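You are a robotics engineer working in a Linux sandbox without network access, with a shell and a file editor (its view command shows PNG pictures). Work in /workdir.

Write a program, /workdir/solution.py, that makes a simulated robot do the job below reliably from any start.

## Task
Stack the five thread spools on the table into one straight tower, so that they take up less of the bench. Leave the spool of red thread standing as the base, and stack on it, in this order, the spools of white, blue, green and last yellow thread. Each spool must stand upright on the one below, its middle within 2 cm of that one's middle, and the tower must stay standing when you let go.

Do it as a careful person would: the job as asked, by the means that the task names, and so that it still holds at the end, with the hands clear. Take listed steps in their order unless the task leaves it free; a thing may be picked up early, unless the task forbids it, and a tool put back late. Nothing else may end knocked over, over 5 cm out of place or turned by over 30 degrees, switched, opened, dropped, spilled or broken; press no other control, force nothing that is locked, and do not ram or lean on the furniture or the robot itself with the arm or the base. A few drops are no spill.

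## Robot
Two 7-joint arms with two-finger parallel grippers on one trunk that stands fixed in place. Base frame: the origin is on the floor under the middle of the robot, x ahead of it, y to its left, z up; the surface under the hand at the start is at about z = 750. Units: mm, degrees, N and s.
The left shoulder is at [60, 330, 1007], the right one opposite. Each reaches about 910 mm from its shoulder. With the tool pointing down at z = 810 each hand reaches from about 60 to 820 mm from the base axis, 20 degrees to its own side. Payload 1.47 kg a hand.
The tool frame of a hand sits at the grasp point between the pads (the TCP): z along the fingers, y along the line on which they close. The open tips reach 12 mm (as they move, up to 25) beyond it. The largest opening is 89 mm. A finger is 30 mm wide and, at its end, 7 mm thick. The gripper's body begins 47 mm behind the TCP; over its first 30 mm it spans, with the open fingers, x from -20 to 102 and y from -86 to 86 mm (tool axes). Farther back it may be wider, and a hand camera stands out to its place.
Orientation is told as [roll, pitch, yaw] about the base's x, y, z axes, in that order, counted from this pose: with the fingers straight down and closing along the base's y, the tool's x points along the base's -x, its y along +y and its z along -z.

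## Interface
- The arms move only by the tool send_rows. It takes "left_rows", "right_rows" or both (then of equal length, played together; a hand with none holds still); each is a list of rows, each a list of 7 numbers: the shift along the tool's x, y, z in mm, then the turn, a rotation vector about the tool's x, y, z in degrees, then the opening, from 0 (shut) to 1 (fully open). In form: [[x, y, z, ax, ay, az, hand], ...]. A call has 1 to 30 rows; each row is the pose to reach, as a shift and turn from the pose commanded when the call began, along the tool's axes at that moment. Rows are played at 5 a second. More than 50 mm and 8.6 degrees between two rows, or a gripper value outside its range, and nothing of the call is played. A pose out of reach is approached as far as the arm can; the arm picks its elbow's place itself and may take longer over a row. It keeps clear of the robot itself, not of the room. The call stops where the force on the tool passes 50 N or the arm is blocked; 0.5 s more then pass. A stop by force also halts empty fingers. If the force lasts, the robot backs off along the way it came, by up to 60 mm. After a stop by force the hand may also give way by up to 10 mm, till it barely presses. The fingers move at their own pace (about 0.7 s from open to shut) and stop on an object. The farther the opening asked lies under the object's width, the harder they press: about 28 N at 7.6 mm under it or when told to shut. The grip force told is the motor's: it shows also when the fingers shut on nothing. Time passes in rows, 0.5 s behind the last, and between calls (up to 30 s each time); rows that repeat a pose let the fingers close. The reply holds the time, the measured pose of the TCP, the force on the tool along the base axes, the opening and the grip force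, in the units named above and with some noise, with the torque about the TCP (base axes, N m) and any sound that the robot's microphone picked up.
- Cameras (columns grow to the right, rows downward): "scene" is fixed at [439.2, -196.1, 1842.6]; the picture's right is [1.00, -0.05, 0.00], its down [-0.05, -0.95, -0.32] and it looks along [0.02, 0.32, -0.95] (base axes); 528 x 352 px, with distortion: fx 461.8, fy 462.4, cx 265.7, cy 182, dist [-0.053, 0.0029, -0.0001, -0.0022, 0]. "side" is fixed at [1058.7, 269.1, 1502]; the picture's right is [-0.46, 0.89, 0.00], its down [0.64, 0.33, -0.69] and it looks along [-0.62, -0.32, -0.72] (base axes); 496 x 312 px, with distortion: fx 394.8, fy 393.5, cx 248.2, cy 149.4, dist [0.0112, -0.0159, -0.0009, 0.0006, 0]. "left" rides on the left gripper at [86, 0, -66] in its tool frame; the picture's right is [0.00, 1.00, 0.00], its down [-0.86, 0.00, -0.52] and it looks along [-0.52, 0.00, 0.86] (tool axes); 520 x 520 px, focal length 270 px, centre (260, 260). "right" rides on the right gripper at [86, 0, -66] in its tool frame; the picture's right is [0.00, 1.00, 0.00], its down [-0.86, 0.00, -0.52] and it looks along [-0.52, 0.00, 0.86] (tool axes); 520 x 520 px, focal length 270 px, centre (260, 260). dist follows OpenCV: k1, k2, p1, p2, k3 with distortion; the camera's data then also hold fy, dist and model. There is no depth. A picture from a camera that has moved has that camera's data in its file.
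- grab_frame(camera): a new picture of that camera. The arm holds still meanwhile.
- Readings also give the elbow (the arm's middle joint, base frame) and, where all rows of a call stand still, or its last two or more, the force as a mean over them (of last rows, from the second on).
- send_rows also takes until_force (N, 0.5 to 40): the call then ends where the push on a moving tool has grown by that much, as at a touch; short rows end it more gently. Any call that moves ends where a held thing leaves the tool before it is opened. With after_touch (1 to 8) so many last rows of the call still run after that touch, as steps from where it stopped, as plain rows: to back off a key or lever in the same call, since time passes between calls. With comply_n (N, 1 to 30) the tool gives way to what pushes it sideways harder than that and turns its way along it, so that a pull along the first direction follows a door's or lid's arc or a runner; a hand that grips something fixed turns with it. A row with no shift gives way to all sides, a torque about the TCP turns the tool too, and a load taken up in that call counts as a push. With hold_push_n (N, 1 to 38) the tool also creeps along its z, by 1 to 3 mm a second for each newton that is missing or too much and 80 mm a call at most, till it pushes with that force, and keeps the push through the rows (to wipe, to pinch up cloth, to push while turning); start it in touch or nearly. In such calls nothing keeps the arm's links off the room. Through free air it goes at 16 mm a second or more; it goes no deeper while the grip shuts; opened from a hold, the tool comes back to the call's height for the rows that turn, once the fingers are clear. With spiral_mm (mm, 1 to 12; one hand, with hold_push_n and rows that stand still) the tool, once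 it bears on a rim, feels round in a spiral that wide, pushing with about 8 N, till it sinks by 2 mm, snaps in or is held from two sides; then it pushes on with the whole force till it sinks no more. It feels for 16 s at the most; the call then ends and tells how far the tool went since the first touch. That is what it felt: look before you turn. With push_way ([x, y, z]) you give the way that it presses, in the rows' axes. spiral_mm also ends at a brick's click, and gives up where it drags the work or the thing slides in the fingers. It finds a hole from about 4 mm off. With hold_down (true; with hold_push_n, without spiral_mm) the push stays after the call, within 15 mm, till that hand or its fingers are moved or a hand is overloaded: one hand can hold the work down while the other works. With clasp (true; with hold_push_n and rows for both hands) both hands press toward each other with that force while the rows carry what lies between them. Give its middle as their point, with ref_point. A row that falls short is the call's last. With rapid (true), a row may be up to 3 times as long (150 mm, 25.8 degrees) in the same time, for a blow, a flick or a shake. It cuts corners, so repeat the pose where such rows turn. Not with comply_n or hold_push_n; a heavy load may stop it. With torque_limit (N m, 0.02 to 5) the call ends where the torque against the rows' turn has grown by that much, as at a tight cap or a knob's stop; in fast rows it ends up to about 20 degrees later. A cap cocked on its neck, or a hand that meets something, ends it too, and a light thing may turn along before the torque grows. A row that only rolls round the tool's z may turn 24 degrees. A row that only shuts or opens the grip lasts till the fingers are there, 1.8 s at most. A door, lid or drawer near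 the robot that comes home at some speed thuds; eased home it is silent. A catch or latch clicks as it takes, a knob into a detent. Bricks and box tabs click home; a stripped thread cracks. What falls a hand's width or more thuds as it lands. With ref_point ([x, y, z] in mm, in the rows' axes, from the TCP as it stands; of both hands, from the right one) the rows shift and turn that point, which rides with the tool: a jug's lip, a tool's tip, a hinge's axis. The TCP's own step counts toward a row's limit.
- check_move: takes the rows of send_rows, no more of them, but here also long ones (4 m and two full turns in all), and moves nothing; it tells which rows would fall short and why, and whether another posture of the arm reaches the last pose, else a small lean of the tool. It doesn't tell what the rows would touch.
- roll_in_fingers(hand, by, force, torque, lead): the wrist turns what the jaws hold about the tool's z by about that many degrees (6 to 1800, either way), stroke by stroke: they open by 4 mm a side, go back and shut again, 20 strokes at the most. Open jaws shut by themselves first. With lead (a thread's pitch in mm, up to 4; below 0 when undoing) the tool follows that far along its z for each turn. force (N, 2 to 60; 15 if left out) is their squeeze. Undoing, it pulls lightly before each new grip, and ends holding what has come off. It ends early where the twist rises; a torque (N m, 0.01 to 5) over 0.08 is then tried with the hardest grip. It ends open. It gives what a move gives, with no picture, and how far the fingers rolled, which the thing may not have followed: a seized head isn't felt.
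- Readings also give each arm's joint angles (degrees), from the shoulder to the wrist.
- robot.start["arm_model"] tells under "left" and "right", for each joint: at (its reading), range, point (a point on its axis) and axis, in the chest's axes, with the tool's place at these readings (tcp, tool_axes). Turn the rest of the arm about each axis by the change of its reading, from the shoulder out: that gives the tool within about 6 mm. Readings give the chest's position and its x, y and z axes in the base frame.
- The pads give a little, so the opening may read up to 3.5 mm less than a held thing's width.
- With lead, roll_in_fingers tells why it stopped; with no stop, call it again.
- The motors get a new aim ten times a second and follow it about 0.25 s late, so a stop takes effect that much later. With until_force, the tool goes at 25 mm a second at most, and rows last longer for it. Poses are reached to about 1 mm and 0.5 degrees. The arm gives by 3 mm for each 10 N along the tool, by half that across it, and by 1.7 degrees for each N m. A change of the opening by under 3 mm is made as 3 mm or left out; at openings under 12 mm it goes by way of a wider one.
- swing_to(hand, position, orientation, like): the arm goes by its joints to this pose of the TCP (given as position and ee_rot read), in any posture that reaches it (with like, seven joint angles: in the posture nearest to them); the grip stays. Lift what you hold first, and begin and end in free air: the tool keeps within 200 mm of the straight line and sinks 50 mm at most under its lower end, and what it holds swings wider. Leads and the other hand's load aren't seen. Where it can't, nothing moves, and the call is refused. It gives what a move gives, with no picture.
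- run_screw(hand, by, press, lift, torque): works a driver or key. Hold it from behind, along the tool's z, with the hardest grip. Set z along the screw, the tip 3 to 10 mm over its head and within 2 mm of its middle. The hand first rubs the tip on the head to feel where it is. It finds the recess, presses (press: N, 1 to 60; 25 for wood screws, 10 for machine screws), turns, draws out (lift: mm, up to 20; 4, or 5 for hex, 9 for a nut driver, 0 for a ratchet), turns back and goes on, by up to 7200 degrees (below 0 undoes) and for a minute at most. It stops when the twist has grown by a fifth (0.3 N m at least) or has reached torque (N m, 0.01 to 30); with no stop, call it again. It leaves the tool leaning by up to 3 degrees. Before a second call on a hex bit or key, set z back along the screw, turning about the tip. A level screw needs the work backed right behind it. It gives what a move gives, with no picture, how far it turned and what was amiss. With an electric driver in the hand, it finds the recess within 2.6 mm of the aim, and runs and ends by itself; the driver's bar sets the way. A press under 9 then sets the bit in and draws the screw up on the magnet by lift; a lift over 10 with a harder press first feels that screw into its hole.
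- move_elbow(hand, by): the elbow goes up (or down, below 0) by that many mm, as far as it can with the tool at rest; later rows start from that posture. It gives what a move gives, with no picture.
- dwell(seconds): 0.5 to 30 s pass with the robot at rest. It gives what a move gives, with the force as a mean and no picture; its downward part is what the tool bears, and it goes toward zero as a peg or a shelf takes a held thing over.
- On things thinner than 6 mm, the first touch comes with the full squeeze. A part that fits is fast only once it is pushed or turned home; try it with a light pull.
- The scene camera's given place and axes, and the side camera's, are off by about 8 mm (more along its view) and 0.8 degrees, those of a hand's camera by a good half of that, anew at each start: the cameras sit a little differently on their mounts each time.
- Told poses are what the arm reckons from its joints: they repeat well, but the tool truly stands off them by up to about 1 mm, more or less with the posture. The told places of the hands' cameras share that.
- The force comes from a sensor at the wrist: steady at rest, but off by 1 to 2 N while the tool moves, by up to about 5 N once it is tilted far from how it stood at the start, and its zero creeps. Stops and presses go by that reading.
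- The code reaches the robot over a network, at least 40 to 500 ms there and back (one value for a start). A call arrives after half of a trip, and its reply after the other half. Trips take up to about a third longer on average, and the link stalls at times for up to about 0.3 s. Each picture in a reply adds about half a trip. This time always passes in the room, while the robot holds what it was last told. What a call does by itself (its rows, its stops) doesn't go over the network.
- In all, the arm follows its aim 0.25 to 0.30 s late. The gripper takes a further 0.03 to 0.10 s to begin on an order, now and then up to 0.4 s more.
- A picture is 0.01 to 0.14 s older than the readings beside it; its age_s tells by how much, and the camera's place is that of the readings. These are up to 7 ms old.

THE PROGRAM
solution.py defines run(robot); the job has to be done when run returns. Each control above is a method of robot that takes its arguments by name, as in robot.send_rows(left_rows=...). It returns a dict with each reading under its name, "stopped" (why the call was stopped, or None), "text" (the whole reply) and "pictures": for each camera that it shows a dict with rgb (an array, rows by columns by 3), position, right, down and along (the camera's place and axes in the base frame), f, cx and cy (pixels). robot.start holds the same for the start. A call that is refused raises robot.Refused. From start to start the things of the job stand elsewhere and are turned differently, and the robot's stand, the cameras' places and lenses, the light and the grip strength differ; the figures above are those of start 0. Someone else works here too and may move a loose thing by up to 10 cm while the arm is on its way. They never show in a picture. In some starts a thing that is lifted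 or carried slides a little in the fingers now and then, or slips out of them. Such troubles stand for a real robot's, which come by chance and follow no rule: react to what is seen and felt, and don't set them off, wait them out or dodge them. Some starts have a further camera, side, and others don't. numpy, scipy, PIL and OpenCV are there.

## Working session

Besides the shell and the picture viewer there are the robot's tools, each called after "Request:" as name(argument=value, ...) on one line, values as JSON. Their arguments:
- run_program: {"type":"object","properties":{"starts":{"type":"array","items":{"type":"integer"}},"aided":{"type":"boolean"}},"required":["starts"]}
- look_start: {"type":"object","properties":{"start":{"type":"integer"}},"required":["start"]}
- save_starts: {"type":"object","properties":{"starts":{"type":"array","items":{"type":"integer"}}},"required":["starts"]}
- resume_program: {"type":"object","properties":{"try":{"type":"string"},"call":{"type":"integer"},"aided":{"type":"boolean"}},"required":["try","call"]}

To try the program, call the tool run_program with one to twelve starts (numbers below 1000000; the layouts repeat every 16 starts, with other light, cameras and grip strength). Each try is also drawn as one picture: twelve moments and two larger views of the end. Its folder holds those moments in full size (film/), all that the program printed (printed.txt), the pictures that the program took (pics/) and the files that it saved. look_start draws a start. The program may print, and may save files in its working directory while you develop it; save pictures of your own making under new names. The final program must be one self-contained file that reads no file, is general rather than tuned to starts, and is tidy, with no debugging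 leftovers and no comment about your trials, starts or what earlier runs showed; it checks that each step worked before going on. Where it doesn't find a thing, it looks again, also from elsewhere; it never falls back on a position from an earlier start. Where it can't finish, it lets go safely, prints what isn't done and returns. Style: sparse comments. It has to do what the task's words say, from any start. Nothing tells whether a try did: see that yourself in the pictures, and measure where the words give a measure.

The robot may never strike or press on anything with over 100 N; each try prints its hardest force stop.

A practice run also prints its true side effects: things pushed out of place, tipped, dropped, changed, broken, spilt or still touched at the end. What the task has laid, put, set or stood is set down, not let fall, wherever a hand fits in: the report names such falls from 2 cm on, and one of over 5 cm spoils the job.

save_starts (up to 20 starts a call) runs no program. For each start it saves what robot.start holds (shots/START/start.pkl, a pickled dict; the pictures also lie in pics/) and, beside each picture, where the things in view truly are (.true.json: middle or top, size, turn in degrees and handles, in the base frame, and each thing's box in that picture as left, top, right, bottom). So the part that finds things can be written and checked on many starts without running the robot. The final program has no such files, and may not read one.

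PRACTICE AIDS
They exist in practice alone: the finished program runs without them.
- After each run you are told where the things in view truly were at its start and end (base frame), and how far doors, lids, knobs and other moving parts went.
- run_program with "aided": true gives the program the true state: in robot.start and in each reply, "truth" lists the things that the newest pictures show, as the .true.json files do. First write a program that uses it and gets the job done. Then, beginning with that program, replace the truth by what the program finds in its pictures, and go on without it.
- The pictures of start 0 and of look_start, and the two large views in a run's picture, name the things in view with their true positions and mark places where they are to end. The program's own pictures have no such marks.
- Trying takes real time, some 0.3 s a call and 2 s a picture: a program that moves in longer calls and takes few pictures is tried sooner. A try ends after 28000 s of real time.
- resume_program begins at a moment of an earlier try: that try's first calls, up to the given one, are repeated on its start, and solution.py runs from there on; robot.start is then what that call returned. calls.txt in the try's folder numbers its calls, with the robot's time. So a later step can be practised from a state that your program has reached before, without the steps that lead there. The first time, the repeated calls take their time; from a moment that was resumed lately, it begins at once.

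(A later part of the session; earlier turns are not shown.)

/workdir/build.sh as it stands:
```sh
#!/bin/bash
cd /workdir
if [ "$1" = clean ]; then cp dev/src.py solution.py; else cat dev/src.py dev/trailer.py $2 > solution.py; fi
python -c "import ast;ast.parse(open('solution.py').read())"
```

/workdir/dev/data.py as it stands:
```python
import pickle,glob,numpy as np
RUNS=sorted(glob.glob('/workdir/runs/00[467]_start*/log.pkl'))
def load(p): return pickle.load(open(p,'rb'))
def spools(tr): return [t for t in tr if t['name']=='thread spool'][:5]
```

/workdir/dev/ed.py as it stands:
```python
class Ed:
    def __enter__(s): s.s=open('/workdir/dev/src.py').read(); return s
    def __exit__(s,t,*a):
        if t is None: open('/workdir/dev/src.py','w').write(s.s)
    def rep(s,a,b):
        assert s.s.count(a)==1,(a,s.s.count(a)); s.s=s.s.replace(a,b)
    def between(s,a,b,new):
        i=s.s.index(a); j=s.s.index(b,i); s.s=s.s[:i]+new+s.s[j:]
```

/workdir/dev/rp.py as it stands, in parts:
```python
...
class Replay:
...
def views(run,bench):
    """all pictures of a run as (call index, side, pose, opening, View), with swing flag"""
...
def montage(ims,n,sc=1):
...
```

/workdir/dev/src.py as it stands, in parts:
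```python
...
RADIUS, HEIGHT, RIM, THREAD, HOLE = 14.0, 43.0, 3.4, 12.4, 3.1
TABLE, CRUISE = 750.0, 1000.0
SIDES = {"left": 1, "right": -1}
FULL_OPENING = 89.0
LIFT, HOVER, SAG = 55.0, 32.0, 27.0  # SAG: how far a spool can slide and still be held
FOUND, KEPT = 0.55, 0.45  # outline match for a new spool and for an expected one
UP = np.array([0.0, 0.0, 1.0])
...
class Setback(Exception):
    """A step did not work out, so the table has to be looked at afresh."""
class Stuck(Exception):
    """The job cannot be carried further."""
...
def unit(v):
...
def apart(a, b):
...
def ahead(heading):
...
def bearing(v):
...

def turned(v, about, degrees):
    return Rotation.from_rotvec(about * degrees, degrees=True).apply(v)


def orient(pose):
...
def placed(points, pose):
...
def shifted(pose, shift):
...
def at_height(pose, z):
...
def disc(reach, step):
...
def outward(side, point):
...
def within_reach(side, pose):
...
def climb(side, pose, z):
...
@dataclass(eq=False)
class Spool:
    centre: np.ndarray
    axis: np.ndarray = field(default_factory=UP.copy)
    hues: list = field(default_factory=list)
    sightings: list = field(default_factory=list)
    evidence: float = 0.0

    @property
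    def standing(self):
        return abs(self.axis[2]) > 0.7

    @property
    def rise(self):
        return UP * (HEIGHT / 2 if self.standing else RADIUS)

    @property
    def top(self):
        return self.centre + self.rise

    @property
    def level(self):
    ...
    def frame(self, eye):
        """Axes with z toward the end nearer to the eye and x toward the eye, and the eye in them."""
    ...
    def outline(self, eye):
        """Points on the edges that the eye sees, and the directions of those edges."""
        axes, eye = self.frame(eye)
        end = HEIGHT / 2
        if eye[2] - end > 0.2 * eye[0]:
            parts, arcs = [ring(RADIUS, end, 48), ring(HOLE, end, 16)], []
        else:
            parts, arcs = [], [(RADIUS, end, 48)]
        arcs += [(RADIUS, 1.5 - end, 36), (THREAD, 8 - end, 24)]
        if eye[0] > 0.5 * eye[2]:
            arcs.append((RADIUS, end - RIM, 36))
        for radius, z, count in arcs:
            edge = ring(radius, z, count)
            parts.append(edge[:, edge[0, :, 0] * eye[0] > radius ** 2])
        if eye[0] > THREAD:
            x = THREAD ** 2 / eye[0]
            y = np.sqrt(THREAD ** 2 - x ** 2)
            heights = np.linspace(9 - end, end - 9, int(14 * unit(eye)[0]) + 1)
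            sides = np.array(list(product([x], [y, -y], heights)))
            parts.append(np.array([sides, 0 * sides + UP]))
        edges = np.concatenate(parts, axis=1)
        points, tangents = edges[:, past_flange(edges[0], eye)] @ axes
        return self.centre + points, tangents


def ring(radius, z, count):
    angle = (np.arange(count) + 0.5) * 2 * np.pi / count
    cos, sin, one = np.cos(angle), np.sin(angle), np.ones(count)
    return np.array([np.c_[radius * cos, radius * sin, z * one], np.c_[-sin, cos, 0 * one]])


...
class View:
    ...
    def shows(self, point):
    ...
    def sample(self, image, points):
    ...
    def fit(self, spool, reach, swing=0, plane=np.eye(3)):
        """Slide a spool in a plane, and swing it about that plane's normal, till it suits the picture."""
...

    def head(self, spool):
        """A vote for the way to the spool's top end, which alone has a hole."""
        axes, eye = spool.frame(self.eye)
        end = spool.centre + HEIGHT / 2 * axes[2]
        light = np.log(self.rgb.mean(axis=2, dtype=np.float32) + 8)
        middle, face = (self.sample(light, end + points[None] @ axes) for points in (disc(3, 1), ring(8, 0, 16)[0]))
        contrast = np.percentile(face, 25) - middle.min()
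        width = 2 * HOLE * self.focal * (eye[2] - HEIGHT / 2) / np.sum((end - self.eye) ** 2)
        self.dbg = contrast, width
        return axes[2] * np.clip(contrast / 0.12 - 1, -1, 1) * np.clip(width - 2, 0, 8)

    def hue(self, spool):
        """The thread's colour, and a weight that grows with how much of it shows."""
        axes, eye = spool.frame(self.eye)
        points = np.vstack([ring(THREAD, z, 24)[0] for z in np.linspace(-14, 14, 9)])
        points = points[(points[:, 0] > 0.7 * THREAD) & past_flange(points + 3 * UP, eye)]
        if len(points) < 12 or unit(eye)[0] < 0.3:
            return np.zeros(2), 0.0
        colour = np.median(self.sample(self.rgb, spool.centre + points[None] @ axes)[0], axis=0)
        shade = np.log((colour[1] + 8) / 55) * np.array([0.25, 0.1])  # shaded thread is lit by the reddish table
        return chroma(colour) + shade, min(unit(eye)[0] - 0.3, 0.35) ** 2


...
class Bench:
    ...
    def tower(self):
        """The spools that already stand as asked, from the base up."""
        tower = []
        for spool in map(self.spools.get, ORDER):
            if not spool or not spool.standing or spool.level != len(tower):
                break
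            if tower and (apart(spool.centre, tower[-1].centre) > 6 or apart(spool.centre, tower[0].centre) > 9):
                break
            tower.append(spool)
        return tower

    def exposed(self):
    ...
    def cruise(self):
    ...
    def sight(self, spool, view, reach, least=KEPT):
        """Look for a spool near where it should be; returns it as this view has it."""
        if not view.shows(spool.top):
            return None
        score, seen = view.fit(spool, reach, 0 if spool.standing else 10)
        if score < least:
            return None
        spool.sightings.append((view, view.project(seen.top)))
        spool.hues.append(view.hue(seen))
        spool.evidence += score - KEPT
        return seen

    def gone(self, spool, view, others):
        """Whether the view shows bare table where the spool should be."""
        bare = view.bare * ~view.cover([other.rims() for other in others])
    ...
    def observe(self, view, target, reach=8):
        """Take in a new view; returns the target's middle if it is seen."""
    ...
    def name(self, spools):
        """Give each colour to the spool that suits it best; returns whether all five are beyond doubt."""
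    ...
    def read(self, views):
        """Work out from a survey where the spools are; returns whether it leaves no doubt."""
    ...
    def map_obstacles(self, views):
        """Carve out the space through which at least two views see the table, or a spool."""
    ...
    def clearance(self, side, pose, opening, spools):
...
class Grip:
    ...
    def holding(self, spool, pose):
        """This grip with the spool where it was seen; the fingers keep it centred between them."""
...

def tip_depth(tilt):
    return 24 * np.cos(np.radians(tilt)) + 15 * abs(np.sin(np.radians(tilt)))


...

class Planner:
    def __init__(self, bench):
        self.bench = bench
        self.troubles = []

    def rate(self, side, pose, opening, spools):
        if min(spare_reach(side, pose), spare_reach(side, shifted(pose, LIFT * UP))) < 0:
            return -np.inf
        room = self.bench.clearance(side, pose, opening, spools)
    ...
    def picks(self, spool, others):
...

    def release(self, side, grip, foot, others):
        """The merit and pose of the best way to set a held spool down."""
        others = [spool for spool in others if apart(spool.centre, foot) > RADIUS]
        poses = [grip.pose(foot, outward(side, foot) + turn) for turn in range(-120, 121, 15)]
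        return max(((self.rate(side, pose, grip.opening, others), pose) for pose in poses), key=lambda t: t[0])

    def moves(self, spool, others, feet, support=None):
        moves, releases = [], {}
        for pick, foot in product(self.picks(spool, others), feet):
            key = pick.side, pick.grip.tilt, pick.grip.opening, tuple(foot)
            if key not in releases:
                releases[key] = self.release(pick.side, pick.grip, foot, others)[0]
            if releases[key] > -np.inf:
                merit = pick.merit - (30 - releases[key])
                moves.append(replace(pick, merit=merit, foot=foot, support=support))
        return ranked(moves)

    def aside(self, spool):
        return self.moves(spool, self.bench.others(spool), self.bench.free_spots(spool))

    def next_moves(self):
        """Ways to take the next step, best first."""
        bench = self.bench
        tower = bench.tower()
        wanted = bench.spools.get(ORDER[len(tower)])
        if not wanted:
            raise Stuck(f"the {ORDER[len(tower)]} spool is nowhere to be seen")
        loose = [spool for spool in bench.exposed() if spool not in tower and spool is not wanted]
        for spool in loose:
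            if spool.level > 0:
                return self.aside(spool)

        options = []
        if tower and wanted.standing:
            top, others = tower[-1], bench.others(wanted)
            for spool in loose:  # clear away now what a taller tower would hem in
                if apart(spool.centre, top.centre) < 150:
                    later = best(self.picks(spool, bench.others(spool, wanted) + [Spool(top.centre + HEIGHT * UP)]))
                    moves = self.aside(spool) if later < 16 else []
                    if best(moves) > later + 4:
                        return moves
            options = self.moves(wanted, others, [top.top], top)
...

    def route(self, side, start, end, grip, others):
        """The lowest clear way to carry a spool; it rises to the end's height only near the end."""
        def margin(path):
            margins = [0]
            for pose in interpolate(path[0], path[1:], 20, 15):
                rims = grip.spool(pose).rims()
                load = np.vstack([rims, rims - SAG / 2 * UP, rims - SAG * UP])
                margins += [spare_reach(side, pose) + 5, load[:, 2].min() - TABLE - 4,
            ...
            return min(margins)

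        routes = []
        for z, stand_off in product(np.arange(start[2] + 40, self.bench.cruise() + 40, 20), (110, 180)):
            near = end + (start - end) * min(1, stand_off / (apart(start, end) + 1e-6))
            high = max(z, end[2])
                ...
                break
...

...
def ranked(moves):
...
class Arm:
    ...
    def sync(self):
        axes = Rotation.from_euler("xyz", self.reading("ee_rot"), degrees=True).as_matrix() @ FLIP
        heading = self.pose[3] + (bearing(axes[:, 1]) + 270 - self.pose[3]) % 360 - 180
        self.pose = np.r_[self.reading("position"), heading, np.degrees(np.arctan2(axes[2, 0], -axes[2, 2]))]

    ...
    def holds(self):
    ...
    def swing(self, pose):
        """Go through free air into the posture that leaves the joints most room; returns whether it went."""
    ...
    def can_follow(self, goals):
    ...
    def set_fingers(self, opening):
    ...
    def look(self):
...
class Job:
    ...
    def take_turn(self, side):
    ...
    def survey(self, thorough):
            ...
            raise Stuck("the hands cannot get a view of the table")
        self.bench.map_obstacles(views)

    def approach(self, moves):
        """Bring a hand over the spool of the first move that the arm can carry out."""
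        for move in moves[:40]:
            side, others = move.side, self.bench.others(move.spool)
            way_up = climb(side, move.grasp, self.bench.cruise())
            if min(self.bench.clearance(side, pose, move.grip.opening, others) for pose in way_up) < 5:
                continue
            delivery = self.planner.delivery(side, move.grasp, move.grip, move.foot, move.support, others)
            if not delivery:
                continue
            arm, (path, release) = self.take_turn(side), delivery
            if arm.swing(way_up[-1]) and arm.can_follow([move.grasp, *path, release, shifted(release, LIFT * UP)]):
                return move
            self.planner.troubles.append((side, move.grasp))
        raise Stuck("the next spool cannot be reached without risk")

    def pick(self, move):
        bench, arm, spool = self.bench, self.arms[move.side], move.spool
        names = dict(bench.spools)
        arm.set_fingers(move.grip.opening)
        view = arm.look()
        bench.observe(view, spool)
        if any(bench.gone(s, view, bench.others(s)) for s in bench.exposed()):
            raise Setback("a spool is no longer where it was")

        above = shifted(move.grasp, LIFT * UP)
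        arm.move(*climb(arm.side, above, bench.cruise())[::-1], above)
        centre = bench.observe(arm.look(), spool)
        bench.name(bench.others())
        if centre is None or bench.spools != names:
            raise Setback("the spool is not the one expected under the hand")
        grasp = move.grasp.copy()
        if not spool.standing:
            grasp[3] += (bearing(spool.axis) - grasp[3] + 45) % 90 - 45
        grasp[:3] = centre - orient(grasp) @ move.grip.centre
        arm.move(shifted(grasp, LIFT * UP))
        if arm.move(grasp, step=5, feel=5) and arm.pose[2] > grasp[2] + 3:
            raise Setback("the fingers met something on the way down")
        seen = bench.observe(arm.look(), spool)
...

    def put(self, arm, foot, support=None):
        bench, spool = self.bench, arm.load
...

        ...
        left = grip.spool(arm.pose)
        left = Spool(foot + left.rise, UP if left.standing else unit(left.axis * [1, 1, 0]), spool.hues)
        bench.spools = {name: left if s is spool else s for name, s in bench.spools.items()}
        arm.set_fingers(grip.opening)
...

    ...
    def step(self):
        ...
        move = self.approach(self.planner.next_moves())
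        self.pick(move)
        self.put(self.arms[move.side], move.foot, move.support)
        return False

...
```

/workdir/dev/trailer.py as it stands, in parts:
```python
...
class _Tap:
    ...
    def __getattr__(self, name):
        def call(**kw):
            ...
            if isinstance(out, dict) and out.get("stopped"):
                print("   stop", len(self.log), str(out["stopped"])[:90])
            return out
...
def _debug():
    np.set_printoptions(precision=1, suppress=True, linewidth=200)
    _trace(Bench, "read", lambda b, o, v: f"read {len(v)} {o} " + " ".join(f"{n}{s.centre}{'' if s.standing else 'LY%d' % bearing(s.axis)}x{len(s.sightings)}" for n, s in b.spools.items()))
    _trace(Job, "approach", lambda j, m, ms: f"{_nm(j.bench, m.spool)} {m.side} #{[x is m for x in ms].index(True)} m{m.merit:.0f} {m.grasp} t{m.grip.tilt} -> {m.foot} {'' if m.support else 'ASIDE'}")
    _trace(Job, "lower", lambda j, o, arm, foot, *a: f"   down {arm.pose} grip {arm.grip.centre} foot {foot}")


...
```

View /workdir/pics/a.png

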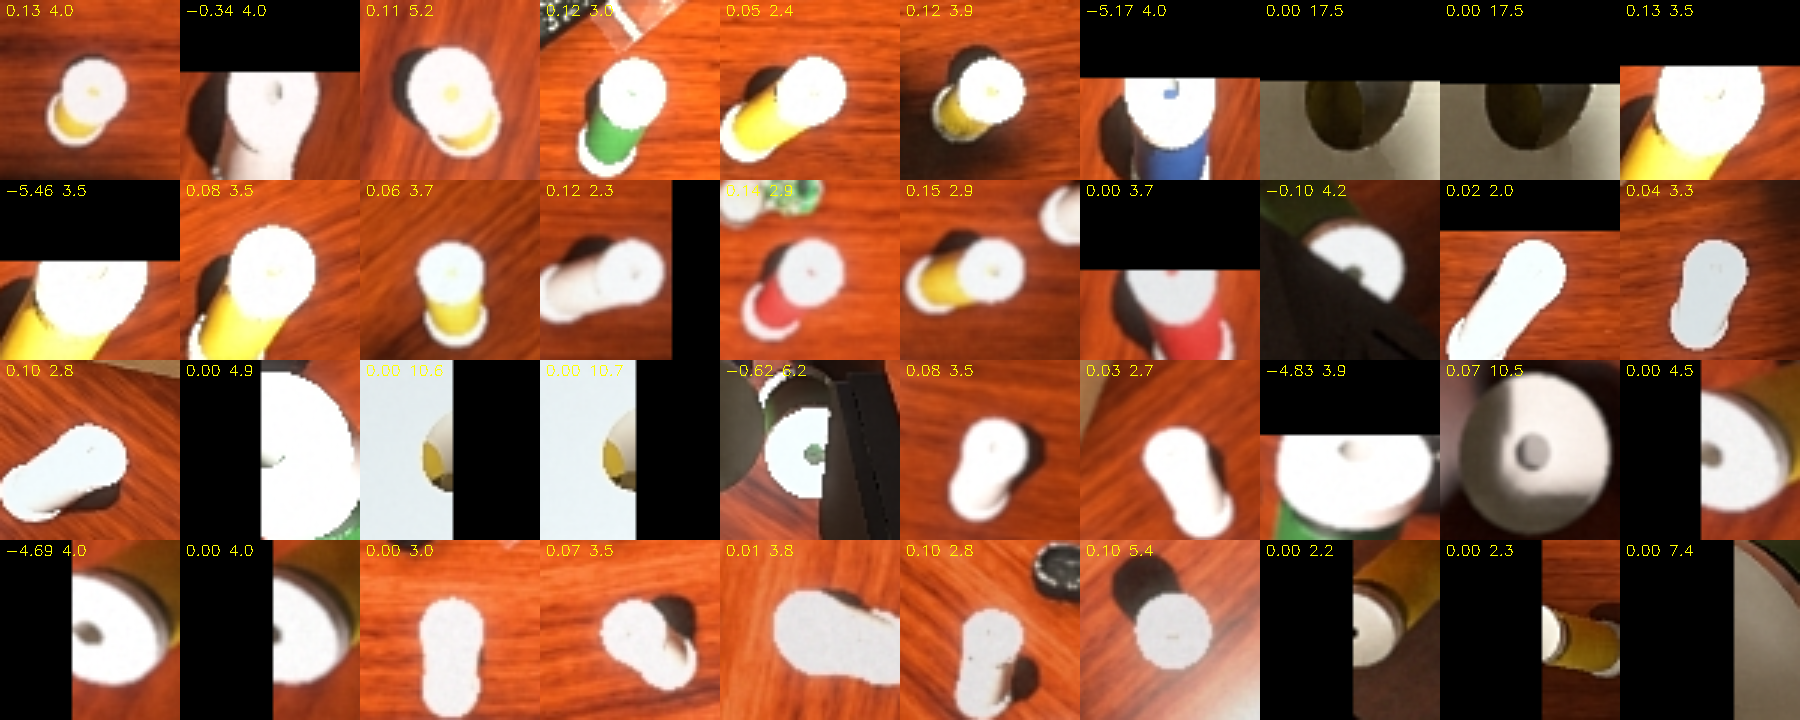

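```bash
cd /workdir; python - <<'E'
import sys; sys.path.insert(0,'dev')
from ed import Ed
with Ed() as e:
    e.between("    def head(self","    def hue(self",'''    def head(self, spool):
        """A vote, as a vector, for the way to the spool's head: the end with the hole."""
        axes, eye = spool.frame(self.eye)
        end = spool.centre + HEIGHT / 2 * axes[2]
        light = np.log(cv2.GaussianBlur(self.rgb.min(axis=2).astype(np.float32), (0, 0), 0.6) + 8)
        middle, face = (self.sample(light, end + points[None] @ axes) for points in (disc(3, 1), ring(8, 0, 16)[0]))
        vote = np.clip((np.percentile(face, 25) - middle.min()) / 0.12 - 1, -1, 1)
        pixels = 2 * HOLE * self.focal * (eye[2] - HEIGHT / 2) / np.sum((end - self.eye) ** 2)
        glaring = face.max() > light.max() - 0.15 and pixels < 8
        if vote < 0 and (glaring or np.ptp(face) > 0.5 or not self.shows(end)):
            vote = 0
        return axes[2] * vote * np.clip(pixels - 2, 0, 8)

''')
    e.rep('''class Spool:
    centre''','''class Spool:
    """The axis points to the end with the hole; faith is the weight of the votes for that."""
    centre''')
    e.rep("    evidence: float = 0.0\n","    evidence: float = 0.0\n    faith: float = 0.0\n")
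    e.rep('''    @property
    def rise(self):''','''    @property
    def upright(self):
        return self.axis[2] > 0.7

    @property
    def rise(self):''')
    e.rep("parts, arcs = [ring(RADIUS, end, 48), ring(HOLE, end, 16)], []","parts, arcs = [ring(RADIUS, end, 48), ring(HOLE, end, 16 if axes[2] @ self.axis > 0 else 0)], []")
    e.rep("angle = (np.arange(count) + 0.5) * 2 * np.pi / count","angle = np.linspace(0, 2 * np.pi, 2 * count + 1)[1::2]")
    e.rep("if not spool or not spool.standing or spool.level != len(tower):","if not spool or not spool.upright or spool.level != len(tower):")
    e.rep("        spool.evidence += score - KEPT\n",'''        spool.evidence += score - KEPT
        spool.faith += view.head(seen) @ spool.axis
        if spool.faith < (-3 if spool.upright else 0):
            spool.axis, seen.axis, spool.faith = -spool.axis, -seen.axis, -spool.faith
''')
    e.between("def tip_depth(tilt)","class Planner:",'''def stand_off(tilt):
    """How far above a lying spool's axis the TCP has to be for the fingertips to clear the table."""
    return 24 * np.cos(np.radians(tilt)) + 15 * abs(np.sin(np.radians(tilt))) + 3 - RADIUS


def grasps(side, spool):
    """Ways to take a spool, as (cost, pose, opening, tilt at which to set it down).

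    A quarter turn stands a lying spool up, or lays one down that is on its head.
    The other grasps can only take such a spool to where there is room for that.
    """
    out, detour = outward(side, spool.centre), 0 if spool.upright else 14
    if spool.standing:
        for heading in out + np.arange(-120, 121, 15):
            for tilt in (0, 10, 20, 30, 40, 48):
                yield detour + 0.25 * tilt, np.r_[spool.centre + 12.5 * UP, heading, tilt], 44, tilt
            for tilt, then in () if spool.upright else ((60, -30), (-30, 60)):
                point = spool.centre + 18 * UP - np.sign(tilt) * stand_off(then) * ahead(heading)
                yield 0, np.r_[point, heading, tilt], 44, then
        return
    for angle in (0, 90, 180, 270):
        heading = out + wrapped(bearing(spool.axis) + angle - out)
        if abs(heading - out) > 150:
            continue
        for tilt in (0, 20, 40):
            pose = np.r_[spool.centre + stand_off(tilt) * UP, heading, tilt]
            yield detour + 0.1 * tilt, pose, 56 if angle % 180 else 40, tilt
        if angle % 180 == 0:
            tilt, then = (60, -30) if angle else (-30, 60)
            yield 0, np.r_[spool.centre + 18 * spool.axis + stand_off(tilt) * UP, heading, tilt], 40, then


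''')
    e.rep('''def turned(v,''','''def wrapped(angle):
    return (angle + 180) % 360 - 180


def turned(v,''')
    e.rep("heading = self.pose[3] + (bearing(axes[:, 1]) + 270 - self.pose[3]) % 360 - 180","heading = self.pose[3] + wrapped(bearing(axes[:, 1]) + 90 - self.pose[3])")
    e.between("    def release(self","    def aside(self",'''    def release(self, side, grip, foot, others):
        """The merit and pose of the best way to set a held spool down; if lying, with its head to the robot."""
        def merit(pose):
            spool = grip.spool(pose)
            awry = 0 if spool.standing else abs(bearing(-spool.axis))
            return self.rate(side, pose, grip.opening, others) - 0.15 * awry, pose

        others = [spool for spool in others if apart(spool.centre, foot) > RADIUS]
        poses = [grip.pose(foot, outward(side, foot) + turn) for turn in range(-120, 121, 15)]
        return max(map(merit, poses), key=lambda t: t[0])

    def moves(self, spool, others, feet, support=None):
        moves, releases = [], {}
        for pick, foot in product(self.picks(spool, others), feet):
            key = pick.side, pick.grip.tilt, *pick.grip.axis.round(2), *foot
            if key not in releases:
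                releases[key] = self.release(pick.side, pick.grip, foot, others)[0]
            if releases[key] > -np.inf:
                merit = pick.merit - (30 - releases[key])
                moves.append(replace(pick, merit=merit, foot=foot, support=support))
        return ranked(moves)

    def viewpoints(self, spool):
        """Hands and poses that show the ends of a lying spool, best first."""
        options = []
        for side, way in product(SIDES, (spool.axis, -spool.axis)):
            eye = spool.centre + 140 * way
            heading = outward(side, eye)
            pose = np.r_[0, 0, 0, heading, 25 - 20 * way @ ahead(heading)]
            pose = at_height(shifted(pose, eye - placed(CAMERA, pose)), TABLE + 85)
            options.append((self.rate(side, pose, 44, self.bench.others()), side, pose))
        return [(side, pose) for merit, side, pose in sorted(options, key=lambda t: -t[0]) if merit > 10]

''')
    e.rep("FULL_OPENING = 89.0\n","FULL_OPENING = 89.0\nCAMERA = np.array([86.0, 0.0, -66.0])\n")
    e.rep("if tower and wanted.standing:","if tower and wanted.upright:")
    e.rep("for z, stand_off in product(","for z, gap in product(")
    e.rep("min(1, stand_off / (apart","min(1, gap / (apart")
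    e.between("        self.bench.map_obstacles(views)\n","    def put(self",'''        self.bench.map_obstacles(views)
        for spool in self.bench.others():
            if not spool.standing:
                self.find_head(spool)

    def find_head(self, spool):
        for side, pose in self.planner.viewpoints(spool):
            if spool.faith > 2:
                return
            way_up = self.planner.way_up(side, pose, 44, self.bench.others())
            if way_up and self.take_turn(side).swing(way_up[-1]):
                arm = self.arms[side]
                arm.set_fingers(44)
                arm.move(*way_up[::-1], pose)
                self.bench.observe(arm.look(), spool)

    def approach(self, moves):
        """Bring a hand over the spool of the first move that the arm can carry out."""
        for move in moves[:40]:
            side, others = move.side, self.bench.others(move.spool)
            way_up = self.planner.way_up(side, move.grasp, move.grip.opening, others)
            delivery = way_up and self.planner.delivery(side, move.grasp, move.grip, move.foot, move.support, others)
            if not delivery:
                continue
            arm, (path, release) = self.take_turn(side), delivery
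            if arm.swing(way_up[-1]) and arm.can_follow([move.grasp, *path, release, shifted(release, LIFT * UP)]):
                return move
            self.planner.troubles.append((side, move.grasp))
        raise Stuck("the next spool cannot be reached without risk")

    def pick(self, move):
        """Take hold of the spool; returns False if a close look shows it to be the other way round."""
        bench, arm, spool = self.bench, self.arms[move.side], move.spool
        names, axis = dict(bench.spools), spool.axis
        arm.set_fingers(move.grip.opening)
        view = arm.look()
        bench.observe(view, spool)
        if any(bench.gone(s, view, bench.others(s)) for s in bench.exposed()):
            raise Setback("a spool is no longer where it was")

        above = shifted(move.grasp, LIFT * UP)
        arm.move(*climb(arm.side, above, bench.cruise())[::-1], above)
        centre = bench.observe(arm.look(), spool)
        bench.name(bench.others())
        if centre is None or bench.spools != names:
            raise Setback("the spool is not the one expected under the hand")
        if spool.axis @ axis < 0:
            return False
        grasp = move.grasp.copy()
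        if not spool.standing:
            grasp[3] += wrapped(bearing(spool.axis) - bearing(axis))
        grasp[:3] = centre - orient(grasp) @ move.grip.centre
        arm.move(shifted(grasp, LIFT * UP))
        if arm.move(grasp, step=5, feel=5) and arm.pose[2] > grasp[2] + 3:
            raise Setback("the fingers met something on the way down")
        seen = bench.observe(arm.look(), spool)
        if seen is None or apart(seen, centre) > 5:
            raise Setback("the spool is not between the fingers")

        arm.set_fingers(0)
        arm.grip, arm.load = move.grip.holding(Spool(seen, spool.axis), arm.pose), spool
        if not arm.holds():
            arm.grip = arm.load = None
            arm.set_fingers(move.grip.opening)
            raise Setback("the fingers did not close on the spool")
        return True

    def follow_slide(self, arm, view):
        """Update the grip if the view shows that the spool has moved in the fingers."""
        axes, held = orient(arm.pose), arm.grip.spool(arm.pose)
        kept, held = view.fit(held, 1, 0, view.axes)
        score, seen = view.fit(Spool(held.centre - 10 * UP, held.axis), 28, 40, axes.T[[2, 0, 1]])
        if score > max(KEPT, kept + 0.12):
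            swung = np.degrees(np.arcsin(np.cross(held.axis, seen.axis) @ axes[:, 1]))
            arm.grip = replace(arm.grip.holding(seen, arm.pose), tilt=arm.grip.tilt - swung)

''')
    e.rep('''    def route(self''','''    def way_up(self, side, pose, opening, others):
        path = climb(side, pose, self.bench.cruise())
        return path if min(self.bench.clearance(side, step, opening, others) for step in path) >= 5 else None

    def route(self''')
    e.rep('''        left = Spool(foot + left.rise, UP if left.standing else unit(left.axis * [1, 1, 0]), spool.hues)
''','''        axis = unit(left.axis * (UP if left.standing else 1 - UP))
        left = Spool(foot + left.rise, axis, spool.hues, faith=min(spool.faith, 4))
''')
    e.rep('''        self.pick(move)
        self.put(self.arms[move.side], move.foot, move.support)
''','''        if self.pick(move):
            self.put(self.arms[move.side], move.foot, move.support)
''')
E
cat > /tmp/b.py <<'E'
import sys; sys.path[:0]=['/workdir/dev']
from rp import *
r=Replay('009_start7'); b=Bench(); V=views('009_start7',b); b.read(V[:10])
print([(n,round(s.faith,1),s.axis[2]) for n,s in b.spools.items()])
for v in V:
    if v.i in(86,): pass
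# why was green "not between the fingers"
g=b.spools['green']
for v in V:
    if 40<v.i<52: print(v.i,v.side,v.pose,v.fit(g,8)[0],v.fit(g,8)[1].centre)
cv2.imwrite('/workdir/pics/a.png',montage([(255*(v.rgb[:,:,::-1]/255.)**.6).astype(np.uint8) for v in V if 40<v.i<52],3))
E
python /tmp/b.py
```

```text
[('yellow', np.float64(24.3), np.float64(1.0)), ('green', np.float64(12.6), np.float64(1.0)), ('blue', np.float64(10.0), np.float64(1.0)), ('red', np.float64(9.3), np.float64(1.0)), ('white', np.float64(7.6), np.float64(1.0))]
45 left [ 486.2 -110.2  999.7 -120.9    9.9] 0.8854570388793945 [ 486.6 -109.9  771.5]
47 left [ 486.3 -109.9  838.6 -120.9    9.9] 0.7846848368644714 [ 487.3 -109.2  771.5]
50 left [ 487.6 -109.4  783.9 -120.9    9.9] 0.13101546466350555 [ 486.8 -109.2  771.5]
```

View /workdir/pics/a.png

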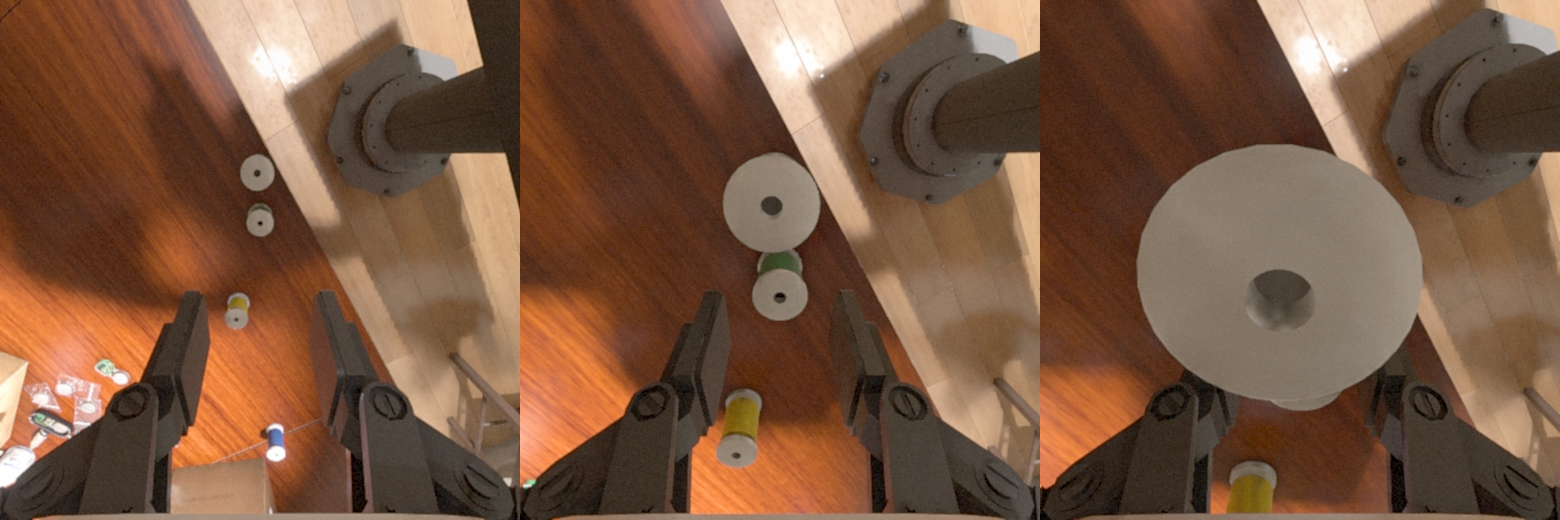

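```bash
cd /workdir; python - <<'E'
import sys; sys.path.insert(0,'dev')
from ed import Ed
with Ed() as e:
    e.rep('''        room = self.bench.clearance(side, pose, opening, spools)
        if room < 2:''','''        sight_line = placed(np.linspace(0.25, 1, 8)[:, None] * CAMERA, pose)
        room = min(self.bench.clearance(side, pose, opening, spools), self.bench.room(sight_line, spools).min() - 4)
        if room < 2:''')
E
cat > dev/drop.py <<'E'


_put, _dropped = Job.put, []


def _put_drop(self, arm, foot, support=None):
    rng = np.random.default_rng(int(abs(arm.robot.start["left_position"][0]) * 10))
    when = int(rng.integers(1, 4))
    if not _dropped and support and support.level + 1 >= when:
        _dropped.append(1)
        p = shifted(arm.pose, 18 * UP)
        arm.move(p)
        p = p.copy(); p[4] += 62 if p[4] < 15 else -62
        q = p.copy(); q[3] += rng.uniform(-60, 60)
        try:
            arm.move(shifted(within_reach(arm.side, p), 6 * UP), shifted(within_reach(arm.side, q), 6 * UP))
        except Setback:
            pass
        arm.grip = arm.load = None
        arm.set_fingers(44)
        arm.robot.dwell(seconds=2)
        raise Setback("TEST DROP")
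    return _put(self, arm, foot, support)


Job.put = _put_drop
E
sed -i 's/x{len(s.sightings)}"/x{len(s.sightings)}f{s.faith:.0f}{"" if s.axis[2] > -.5 else "INV"}"/; s/{"" if s.axis\[2\] > -.5 else "INV"}/{'"''"' if s.axis[2] > -.5 else '"'INV'"'}/' dev/trailer.py
sed -i 's|^    _trace(Job, "lower"|    _trace(Job, "find_head", lambda j, o, s: f"   head {bearing(s.axis):.0f} faith {s.faith:.1f}")\n    _trace(Job, "lower"|; s|print("   stop", len(self.log), str(out\["stopped"\])\[:90\])|"as much as was asked" in out["stopped"] or print("   stop", len(self.log), str(out["stopped"])[:90])|' dev/trailer.py
./build.sh debug dev/drop.py; python dev/o1.py 2>&1 | tail -3; grep -n '"read"' dev/trailer.py
```

```text
    t0=time.time(); ok=b.read(V,{}); t1=time.time(); b.map_obstacles(V); t2=time.time()
                       ~~~~~~^^^^^^
TypeError: Bench.read() takes 2 positional arguments but 3 were given
40:    _trace(Bench, "read", lambda b, o, v: f"read {len(v)} {o} " + " ".join(f"{n}{s.centre}{'' if s.standing else 'LY%d' % bearing(s.axis)}x{len(s.sightings)}f{s.faith:.0f}{'' if s.axis[2] > -.5 else 'INV'}" for n, s in b.spools.items()))
```

Request:
run_program(starts=[7,3,4,6], aided=true)

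```text
start 7: the program ran to its end; ended at 392 s after 183 calls; force stops 0; side effects: none; picture: runs/010_start7/film.png
truly, at the start (base frame, mm): thread spool middle [727.0, -264.0, 771.0], turned 33.0 degrees; thread spool middle [460.0, -158.0, 771.0], turned -100.0 degrees; thread spool middle [654.0, 219.0, 771.0], turned -145.0 degrees; thread spool middle [486.0, -110.0, 771.0], turned -137.0 degrees; thread spool middle [573.0, -22.0, 771.0], turned -106.0 degrees
truly, at the end (base frame, mm): thread spool middle [461.0, -157.0, 814.0], turned 66.0 degrees; thread spool middle [460.0, -158.0, 771.0], turned -100.0 degrees; thread spool middle [462.0, -157.0, 857.0], turned 117.0 degrees; thread spool middle [463.0, -158.0, 900.0], turned 174.0 degrees; thread spool middle [463.0, -158.0, 943.0], turned -121.0 degrees
truly, parts that move: spares box lid turns from 0 (shut) to 150 (open) degrees: -0 at the start, -0 to -0 on the way, -0 at the end; zip bag flap turns from 0 (shut) to 120 (open) degrees: -0 at the start, -0 to -0 on the way, -0 at the end; valve nut turns from 0 (shut) to 720 (open) degrees: 0 at the start, 0 to 0 on the way, 0 at the end; zip bag flap turns from 0 (shut) to 120 (open) degrees: -0 at the start, -0 to -0 on the way, -0 at the end; zip bag flap turns from 0 (shut) to 120 (open) degrees: -0 at the start, -0 to -0 on the way, -0 at the end; tester button slides from 0 (shut) to 2 (open) mm: -0 at the start, -0 to -0 on the way, -0 at the end; reader switch slides from 0 (shut) to 12 (open) mm: 0 at the start, 0 to 0 on the way, 0 at the end; zip bag flap turns from 0 (shut) to 120 (open) degrees: -0 at the start, -0 to -0 on the way, -0 at the end
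read 10 True yellow[573.5 -21.8 771.5]x10f24 green[ 486.7 -109.6  771.5]x7f13 blue[654.9 219.3 771.5]x5f10 red[ 460.4 -157.4  771.5]x5f9 white[ 726.7 -263.4  771.5]x6f7
['white'] right #0 m29 [ 726.7 -263.4  784.     5.7    0. ] t0 -> [ 460.4 -157.4  793. ] 
   down [ 460.2 -157.1  827.2   38.3    0. ] grip [ 0.  -0.  12.5] foot [ 460.2 -157.6  793. ]
['green'] right #0 m20 [ 486.4 -109.9  784.    57.3    0. ] t0 -> [670.   5. 750.] ASIDE
   down [670.1   4.7 784.   28.8   0.1] grip [ 0.1 -0.  12.5] foot [670.   5. 750.]
['blue'] left #0 m28 [654.8 219.4 784.  -10.5  10. ] t10 -> [ 460.8 -157.   836. ] 
Looking again: TEST DROP.
read 10 True yellow[573.2 -21.7 771.5]x10f24 green[669.7   4.3 771.5]x10f24 red[ 460.1 -157.6  771.5]x0f0 white[ 460.5 -157.   814.5]x5f11 blue[648.1 223.9 764. ]LY145x5f0
   head 145 faith 2.6
['blue'] left #0 m27 [633.6 233.7 778.  -35.   60. ] t-30 -> [600.  75. 750.] ASIDE
   down [604.6  61.8 790.5 -70.3 -30. ] grip [-3.1 -0.  22.6] foot [600.  75. 750.]
['blue'] left #0 m30 [600.5  74.5 784.  -25.3   0. ] t0 -> [ 460.5 -157.   836. ] 
   down [ 461.2 -157.6  870.8  -50.3    0. ] grip [-0.1 -0.  12.5] foot [ 460.8 -157.3  836. ]
['green'] left #0 m30 [669.9   4.4 784.  -28.1   0. ] t0 -> [ 462.  -156.6  879. ] 
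   down [ 461.7 -157.7  916.2  -50.3    0. ] grip [-0.4  0.  12.5] foot [ 461.2 -157.4  879. ]
['yellow'] left #0 m30 [573.4 -21.6 784.  -34.4   0. ] t0 -> [ 463.2 -157.9  922. ] 
   down [ 462.7 -158.4  956.   -50.3    0. ] grip [-0.4  0.  12.5] foot [ 462.1 -157.9  922. ]
The tower stands: red, white, blue, green, yellow.

start 3: the program ran to its end; ended at 389 s after 145 calls; force stops 0; side effects: none; picture: runs/010_start3/film.png
truly, at the start (base frame, mm): thread spool middle [662.0, -170.0, 771.0], turned 152.0 degrees; thread spool middle [745.0, -21.0, 771.0], turned -160.0 degrees; thread spool middle [462.0, 109.0, 771.0], turned -99.0 degrees; thread spool middle [568.0, -55.0, 771.0], turned -104.0 degrees; thread spool middle [627.0, -101.0, 771.0], turned 44.0 degrees; bare sensor board middle [722.0, -397.0, 753.0], turned -95.0 degrees; spares box lid middle [820.0, 326.0, 898.0], turned to -0.0 degrees (shut 0.0, open 150.0)
truly, at the end (base frame, mm): thread spool middle [746.0, -22.0, 814.0], turned 162.0 degrees; thread spool middle [745.0, -21.0, 771.0], turned -160.0 degrees; thread spool middle [538.0, 68.0, 771.0], turned -98.0 degrees; thread spool middle [568.0, -55.0, 771.0], turned -104.0 degrees; thread spool middle [627.0, -101.0, 771.0], turned 44.0 degrees
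truly, parts that move: spares box lid turns from 0 (shut) to 150 (open) degrees: -0 at the start, -0 to -0 on the way, -0 at the end; zip bag flap turns from 0 (shut) to 120 (open) degrees: -0 at the start, -0 to -0 on the way, -0 at the end; valve nut turns from 0 (shut) to 720 (open) degrees: 0 at the start, 0 to 0 on the way, 0 at the end; zip bag flap turns from 0 (shut) to 120 (open) degrees: -0 at the start, -0 to -0 on the way, -0 at the end; zip bag flap turns from 0 (shut) to 120 (open) degrees: -0 at the start, -0 to -0 on the way, -0 at the end; tester button slides from 0 (shut) to 2 (open) mm: -0 at the start, -0 to -0 on the way, -0 at the end; reader switch slides from 0 (shut) to 12 (open) mm: 0 at the start, 0 to 0 on the way, 0 at the end; zip bag flap turns from 0 (shut) to 120 (open) degrees: -0 at the start, -0 to -0 on the way, -0 at the end
read 10 True green[568.4 -54.6 771.5]x10f23 yellow[ 627.2 -100.5  771.5]x9f20 blue[462.4 108.4 771.5]x9f14 red[744.2 -20.4 771.5]x8f15 white[ 661.9 -169.1  771.5]x6f12
['white'] left #0 m25 [ 661.9 -169.1  784.   -39.7   20. ] t20 -> [744.2 -20.4 793. ] 
   down [745.  -21.5 830.8 -27.3  20.1] grip [-4.7  0.  11.6] foot [744.7 -20.9 793. ]
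['blue'] left #0 m25 [462.3 108.4 784.  -28.9  20. ] t20 -> [745.7 -21.1 836. ] 
Looking again: the spool is not the one expected under the hand.
read 10 False green[568.4 -55.  771.5]x10f23 blue[538.2  67.7 771.5]x10f19 yellow[ 627.1 -100.8  771.5]x9f20 red[744.1 -20.9 771.5]x4f0
read 16 False green[568.2 -55.  771.5]x14f31 blue[538.2  67.7 771.5]x14f27 yellow[ 626.9 -100.7  771.5]x13f27 red[744.  -20.5 771.5]x7f0
read 22 False green[568.3 -55.1 771.5]x18f40 blue[538.3  67.6 771.5]x18f36 yellow[ 627.1 -100.8  771.5]x18f37 red[743.9 -20.8 771.5]x9f0
Looking more closely: the white spool is nowhere to be seen.
read 22 False green[568.2 -55.  771.5]x18f40 blue[538.3  67.6 771.5]x18f36 yellow[ 627.1 -100.8  771.5]x18f37 red[743.8 -20.6 771.5]x10f0
Not done, because the white spool is nowhere to be seen. Not stacked: white, blue, green, yellow.

start 4: the program ran to its end; ended at 531 s after 272 calls; force stops 0; side effects: none; picture: runs/010_start4/film.png
truly, at the start (base frame, mm): thread spool middle [880.0, -84.0, 771.0], turned -89.0 degrees; thread spool middle [808.0, 226.0, 771.0], turned 75.0 degrees; thread spool middle [670.0, -23.0, 771.0], turned -179.0 degrees; thread spool middle [796.0, 172.0, 771.0], turned -144.0 degrees; thread spool middle [712.0, -133.0, 771.0], turned 139.0 degrees; spares box lid middle [870.0, 376.0, 898.0], turned to -0.0 degrees (shut 0.0, open 150.0)
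truly, at the end (base frame, mm): thread spool middle [809.0, 226.0, 814.0], turned -92.0 degrees; thread spool middle [808.0, 226.0, 771.0], turned 75.0 degrees; thread spool middle [808.0, 226.0, 857.0], turned -127.0 degrees; thread spool middle [808.0, 226.0, 900.0], turned -169.0 degrees; thread spool middle [808.0, 226.0, 943.0], turned -178.0 degrees
truly, parts that move: spares box lid turns from 0 (shut) to 150 (open) degrees: -0 at the start, -0 to -0 on the way, -0 at the end; zip bag flap turns from 0 (shut) to 120 (open) degrees: -0 at the start, -0 to -0 on the way, -0 at the end; valve nut turns from 0 (shut) to 720 (open) degrees: 0 at the start, 0 to 0 on the way, 0 at the end; zip bag flap turns from 0 (shut) to 120 (open) degrees: -0 at the start, -0 to -0 on the way, -0 at the end; zip bag flap turns from 0 (shut) to 120 (open) degrees: -0 at the start, -0 to -0 on the way, -0 at the end; tester button slides from 0 (shut) to 2 (open) mm: -0 at the start, -0 to -0 on the way, -0 at the end; reader switch slides from 0 (shut) to 12 (open) mm: 0 at the start, 0 to 0 on the way, 0 at the end; read button slides from 0 (shut) to 2 (open) mm: -0 at the start, -0 to -0 on the way, -0 at the end
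read 10 True blue[669.5 -22.9 771.5]x9f19 yellow[ 711.8 -132.6  771.5]x8f16 green[794.8 172.1 771.5]x7f9 red[806.7 226.4 771.5]x6f7 white[879.4 -83.1 771.5]x5f1
Looking more closely: the next spool cannot be reached without risk.
read 22 True blue[669.6 -23.1 771.5]x18f41 yellow[ 711.7 -132.9  771.5]x15f25 green[795.2 172.  771.5]x13f16 red[807.2 226.1 771.5]x12f10 white[879.4 -83.7 771.5]x9f2
['white'] right #0 m10 [879.4 -83.7 784.   16.7  48. ] t48 -> [585.  30. 750.] ASIDE
   down [585.5  30.4 784.3  34.5  48.2] grip [-9.5 -0.   8.2] foot [585.  30. 750.]
['white'] left #0 m21 [585.   30.7 784.  -29.7  30. ] t30 -> [807.3 226.1 793. ] 
Looking again: TEST DROP.
read 10 True blue[669.7 -23.1 771.5]x9f20 yellow[ 711.9 -132.9  771.5]x8f16 white[563.8  41.7 764. ]LY-18x10f0 green[795.3 172.1 771.5]x7f9 red[807.2 226.1 771.5]x6f6
   head -18 faith 3.7
['white'] left #0 m9 [563.8  41.8 777.   72.    0. ] t0 -> [585.  30. 750.] ASIDE
   down [585.6  29.2 777.2 -89.6  -0.1] grip [-0.5  0.  13. ] foot [585.  30. 750.]
['white'] right #0 m27 [567.5  30.9 778.    0.4  60. ] t-30 -> [580. -70. 750.] ASIDE
   down [584.7 -56.3 790.1  71.5 -29.9] grip [-3.1  0.  22.7] foot [580. -70. 750.]
['white'] left #0 m19 [580.7 -69.5 784.  -37.5  40. ] t40 -> [807.1 226.2 793. ] 
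   down [807.7 226.3 827.7  22.   39.9] grip [-8.4 -0.   9.3] foot [807.1 225.9 793. ]
['green'] left #0 m14 [795.1 172.2 784.   47.9  20. ] t20 -> [585.  30. 750.] ASIDE
   down [585.1  29.5 784.5 -29.6  20.2] grip [-4.3  0.  11.7] foot [585.  30. 750.]
['blue'] left #0 m21 [669.6 -22.9 784.  -30.1  30. ] t30 -> [807.6 226.3 836. ] 
   down [807.4 226.4 870.2  22.   30.1] grip [-6.2  0.  10.9] foot [807.3 226.3 836. ]
['green'] left #0 m21 [585.4  30.1 784.  -29.7  30. ] t30 -> [807.8 226.3 879. ] 
   down [807.9 226.7 913.5  22.1  29.9] grip [-6.4  0.  10.7] foot [807.2 226.1 879. ]
['yellow'] left #0 m22 [ 711.6 -132.8  784.   -35.4   30. ] t30 -> [808.2 226.6 922. ] 
   down [807.3 226.5 955.7   7.1  30.1] grip [-6.  0. 11.] foot [807.4 226.4 922. ]
The tower stands: red, white, blue, green, yellow.

start 6: the program ran to its end; ended at 486 s after 272 calls; force stops 0; side effects: none; picture: runs/010_start6/film.png
truly, at the start (base frame, mm): thread spool middle [719.0, -235.0, 771.0], turned -100.0 degrees; thread spool middle [692.0, 215.0, 771.0], turned -64.0 degrees; thread spool middle [706.0, 311.0, 771.0], turned -40.0 degrees; thread spool middle [576.0, 76.0, 771.0], turned -176.0 degrees; thread spool middle [801.0, 22.0, 771.0], turned 154.0 degrees; old coin cell middle [764.0, -628.0, 753.0], turned 110.0 degrees; new coin cell middle [761.0, -502.0, 753.0], turned -50.0 degrees; read button middle [809.0, -588.0, 774.0], slid to -0.0 (shut 0.0, open 2.0); reader switch middle [809.0, -530.0, 777.0], slid to 0.0 (shut 0.0, open 12.0)
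truly, at the end (base frame, mm): thread spool middle [693.0, 216.0, 814.0], turned -111.0 degrees; thread spool middle [692.0, 215.0, 771.0], turned -64.0 degrees; thread spool middle [694.0, 217.0, 857.0], turned 14.0 degrees; thread spool middle [694.0, 217.0, 900.0], turned -163.0 degrees; thread spool middle [694.0, 217.0, 943.0], turned 162.0 degrees
truly, parts that move: read button slides from 0 (shut) to 2 (open) mm: -0 at the start, -0 to -0 on the way, -0 at the end; reader switch slides from 0 (shut) to 12 (open) mm: 0 at the start, 0 to 0 on the way, 0 at the end; spares box lid turns from 0 (shut) to 150 (open) degrees: -0 at the start, -0 to -0 on the way, -0 at the end; zip bag flap turns from 0 (shut) to 120 (open) degrees: -0 at the start, -0 to -0 on the way, -0 at the end; valve nut turns from 0 (shut) to 720 (open) degrees: 0 at the start, 0 to 0 on the way, 0 at the end; zip bag flap turns from 0 (shut) to 120 (open) degrees: -0 at the start, -0 to -0 on the way, -0 at the end; zip bag flap turns from 0 (shut) to 120 (open) degrees: -0 at the start, -0 to -0 on the way, -0 at the end; tester button slides from 0 (shut) to 2 (open) mm: -0 at the start, -0 to -0 on the way, -0 at the end
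 215.6 771.5]x7f12 blue[706.4 311.2 771.5]x6f6 white[ 718.7 -234.1  771.5]x7f8 yellow[800.1  23.  771.5]x7f4
['white'] right #9 m8 [ 718.7 -234.1  784.   -81.7   48. ] t48 -> [692.4 215.6 793. ] 
Looking again: TEST DROP.
read 10 True green[576.4  76.7 771.5]x9f21 red[692.4 215.5 771.5]x7f12 blue[706.5 311.3 771.5]x6f6 white[ 708.5 -213.4  771.5]x7f9 yellow[800.2  23.  771.5]x7f4
['white'] left #0 m20 [ 708.5 -213.4  784.   -40.    40. ] t40 -> [692.4 215.5 793. ] 
   stop 70 stopped in row 17 (left hand): the held thing left the tool; the commanded pose is now the
Looking again: the spool slipped out of the fingers.
read 10 True green[576.3  76.6 771.5]x9f21 red[692.3 215.5 771.5]x7f12 blue[706.3 311.4 771.5]x6f6 yellow[800.2  22.9 771.5]x7f3 white[701.5  45.2 764. ]LY-7x7f0
   head -8 faith 0.0
['white'] left #0 m9 [701.8  45.1 777.   82.    0. ] t0 -> [640.   0. 750.] ASIDE
   down [640.   -0.8 777.1 -89.4  -0.2] grip [-0.3 -0.  13. ] foot [640.   0. 750.]
['white'] left #0 m14 [ 622.5    5.7  781.3 -177.4  -30. ] t60 -> [640. -70. 750.] ASIDE
   stop 134 stopped in row 5 (left hand): the held thing left the tool; the commanded pose is now the 
Looking again: the spool slipped out of the fingers.
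read 10 True green[576.4  76.8 771.5]x9f21 white[624.8  10.2 771.5]x10f21 red[692.3 215.7 771.5]x7f12 blue[706.3 311.5 771.5]x6f6 yellow[800.5  23.2 771.5]x7f5
['white'] left #0 m30 [624.8  10.2 784.  -29.5   0. ] t0 -> [692.3 215.7 793. ] 
   down [693.  215.7 827.2 -10.4   0. ] grip [-0.   0.  12.5] foot [692.6 215.8 793. ]
['blue'] left #0 m18 [706.2 311.5 784.  -61.6  40. ] t40 -> [692.8 216.8 836. ] 
   down [693.2 216.4 870.  -10.1  40. ] grip [-8.2  0.   9.4] foot [692.8 216.4 836. ]
['green'] left #0 m30 [576.4  76.7 784.  -26.1   0. ] t0 -> [694.  217.9 879. ] 
   stop 208 stopped in row 15 (left hand): the held thing left the tool; the commanded pose is now the
Looking again: the spool slipped out of the fingers.
read 10 True green[635.3 183.3 771.5]x6f11 red[692.4 215.7 771.5]x0f0 white[693.1 216.8 814.5]x0f0 blue[693.1 216.9 857.5]x6f14 yellow[800.5  23.1 771.5]x7f3
['green'] left #0 m22 [635.3 183.3 784.  -14.3  10. ] t10 -> [693.1 216.9 879. ] 
   down [693.9 216.5 915.8 -10.3  10.1] grip [-2.7 -0.  12.2] foot [693.2 216.6 879. ]
['yellow'] left #0 m22 [800.7  22.9 784.  -22.5  30. ] t30 -> [695.1 217.1 922. ] 
   down [694.4 216.7 957.1 -10.2  29.8] grip [-6.5  0.  10.7] foot [693.4 216.8 922. ]
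The tower stands: red, white, blue, green, yellow.
```

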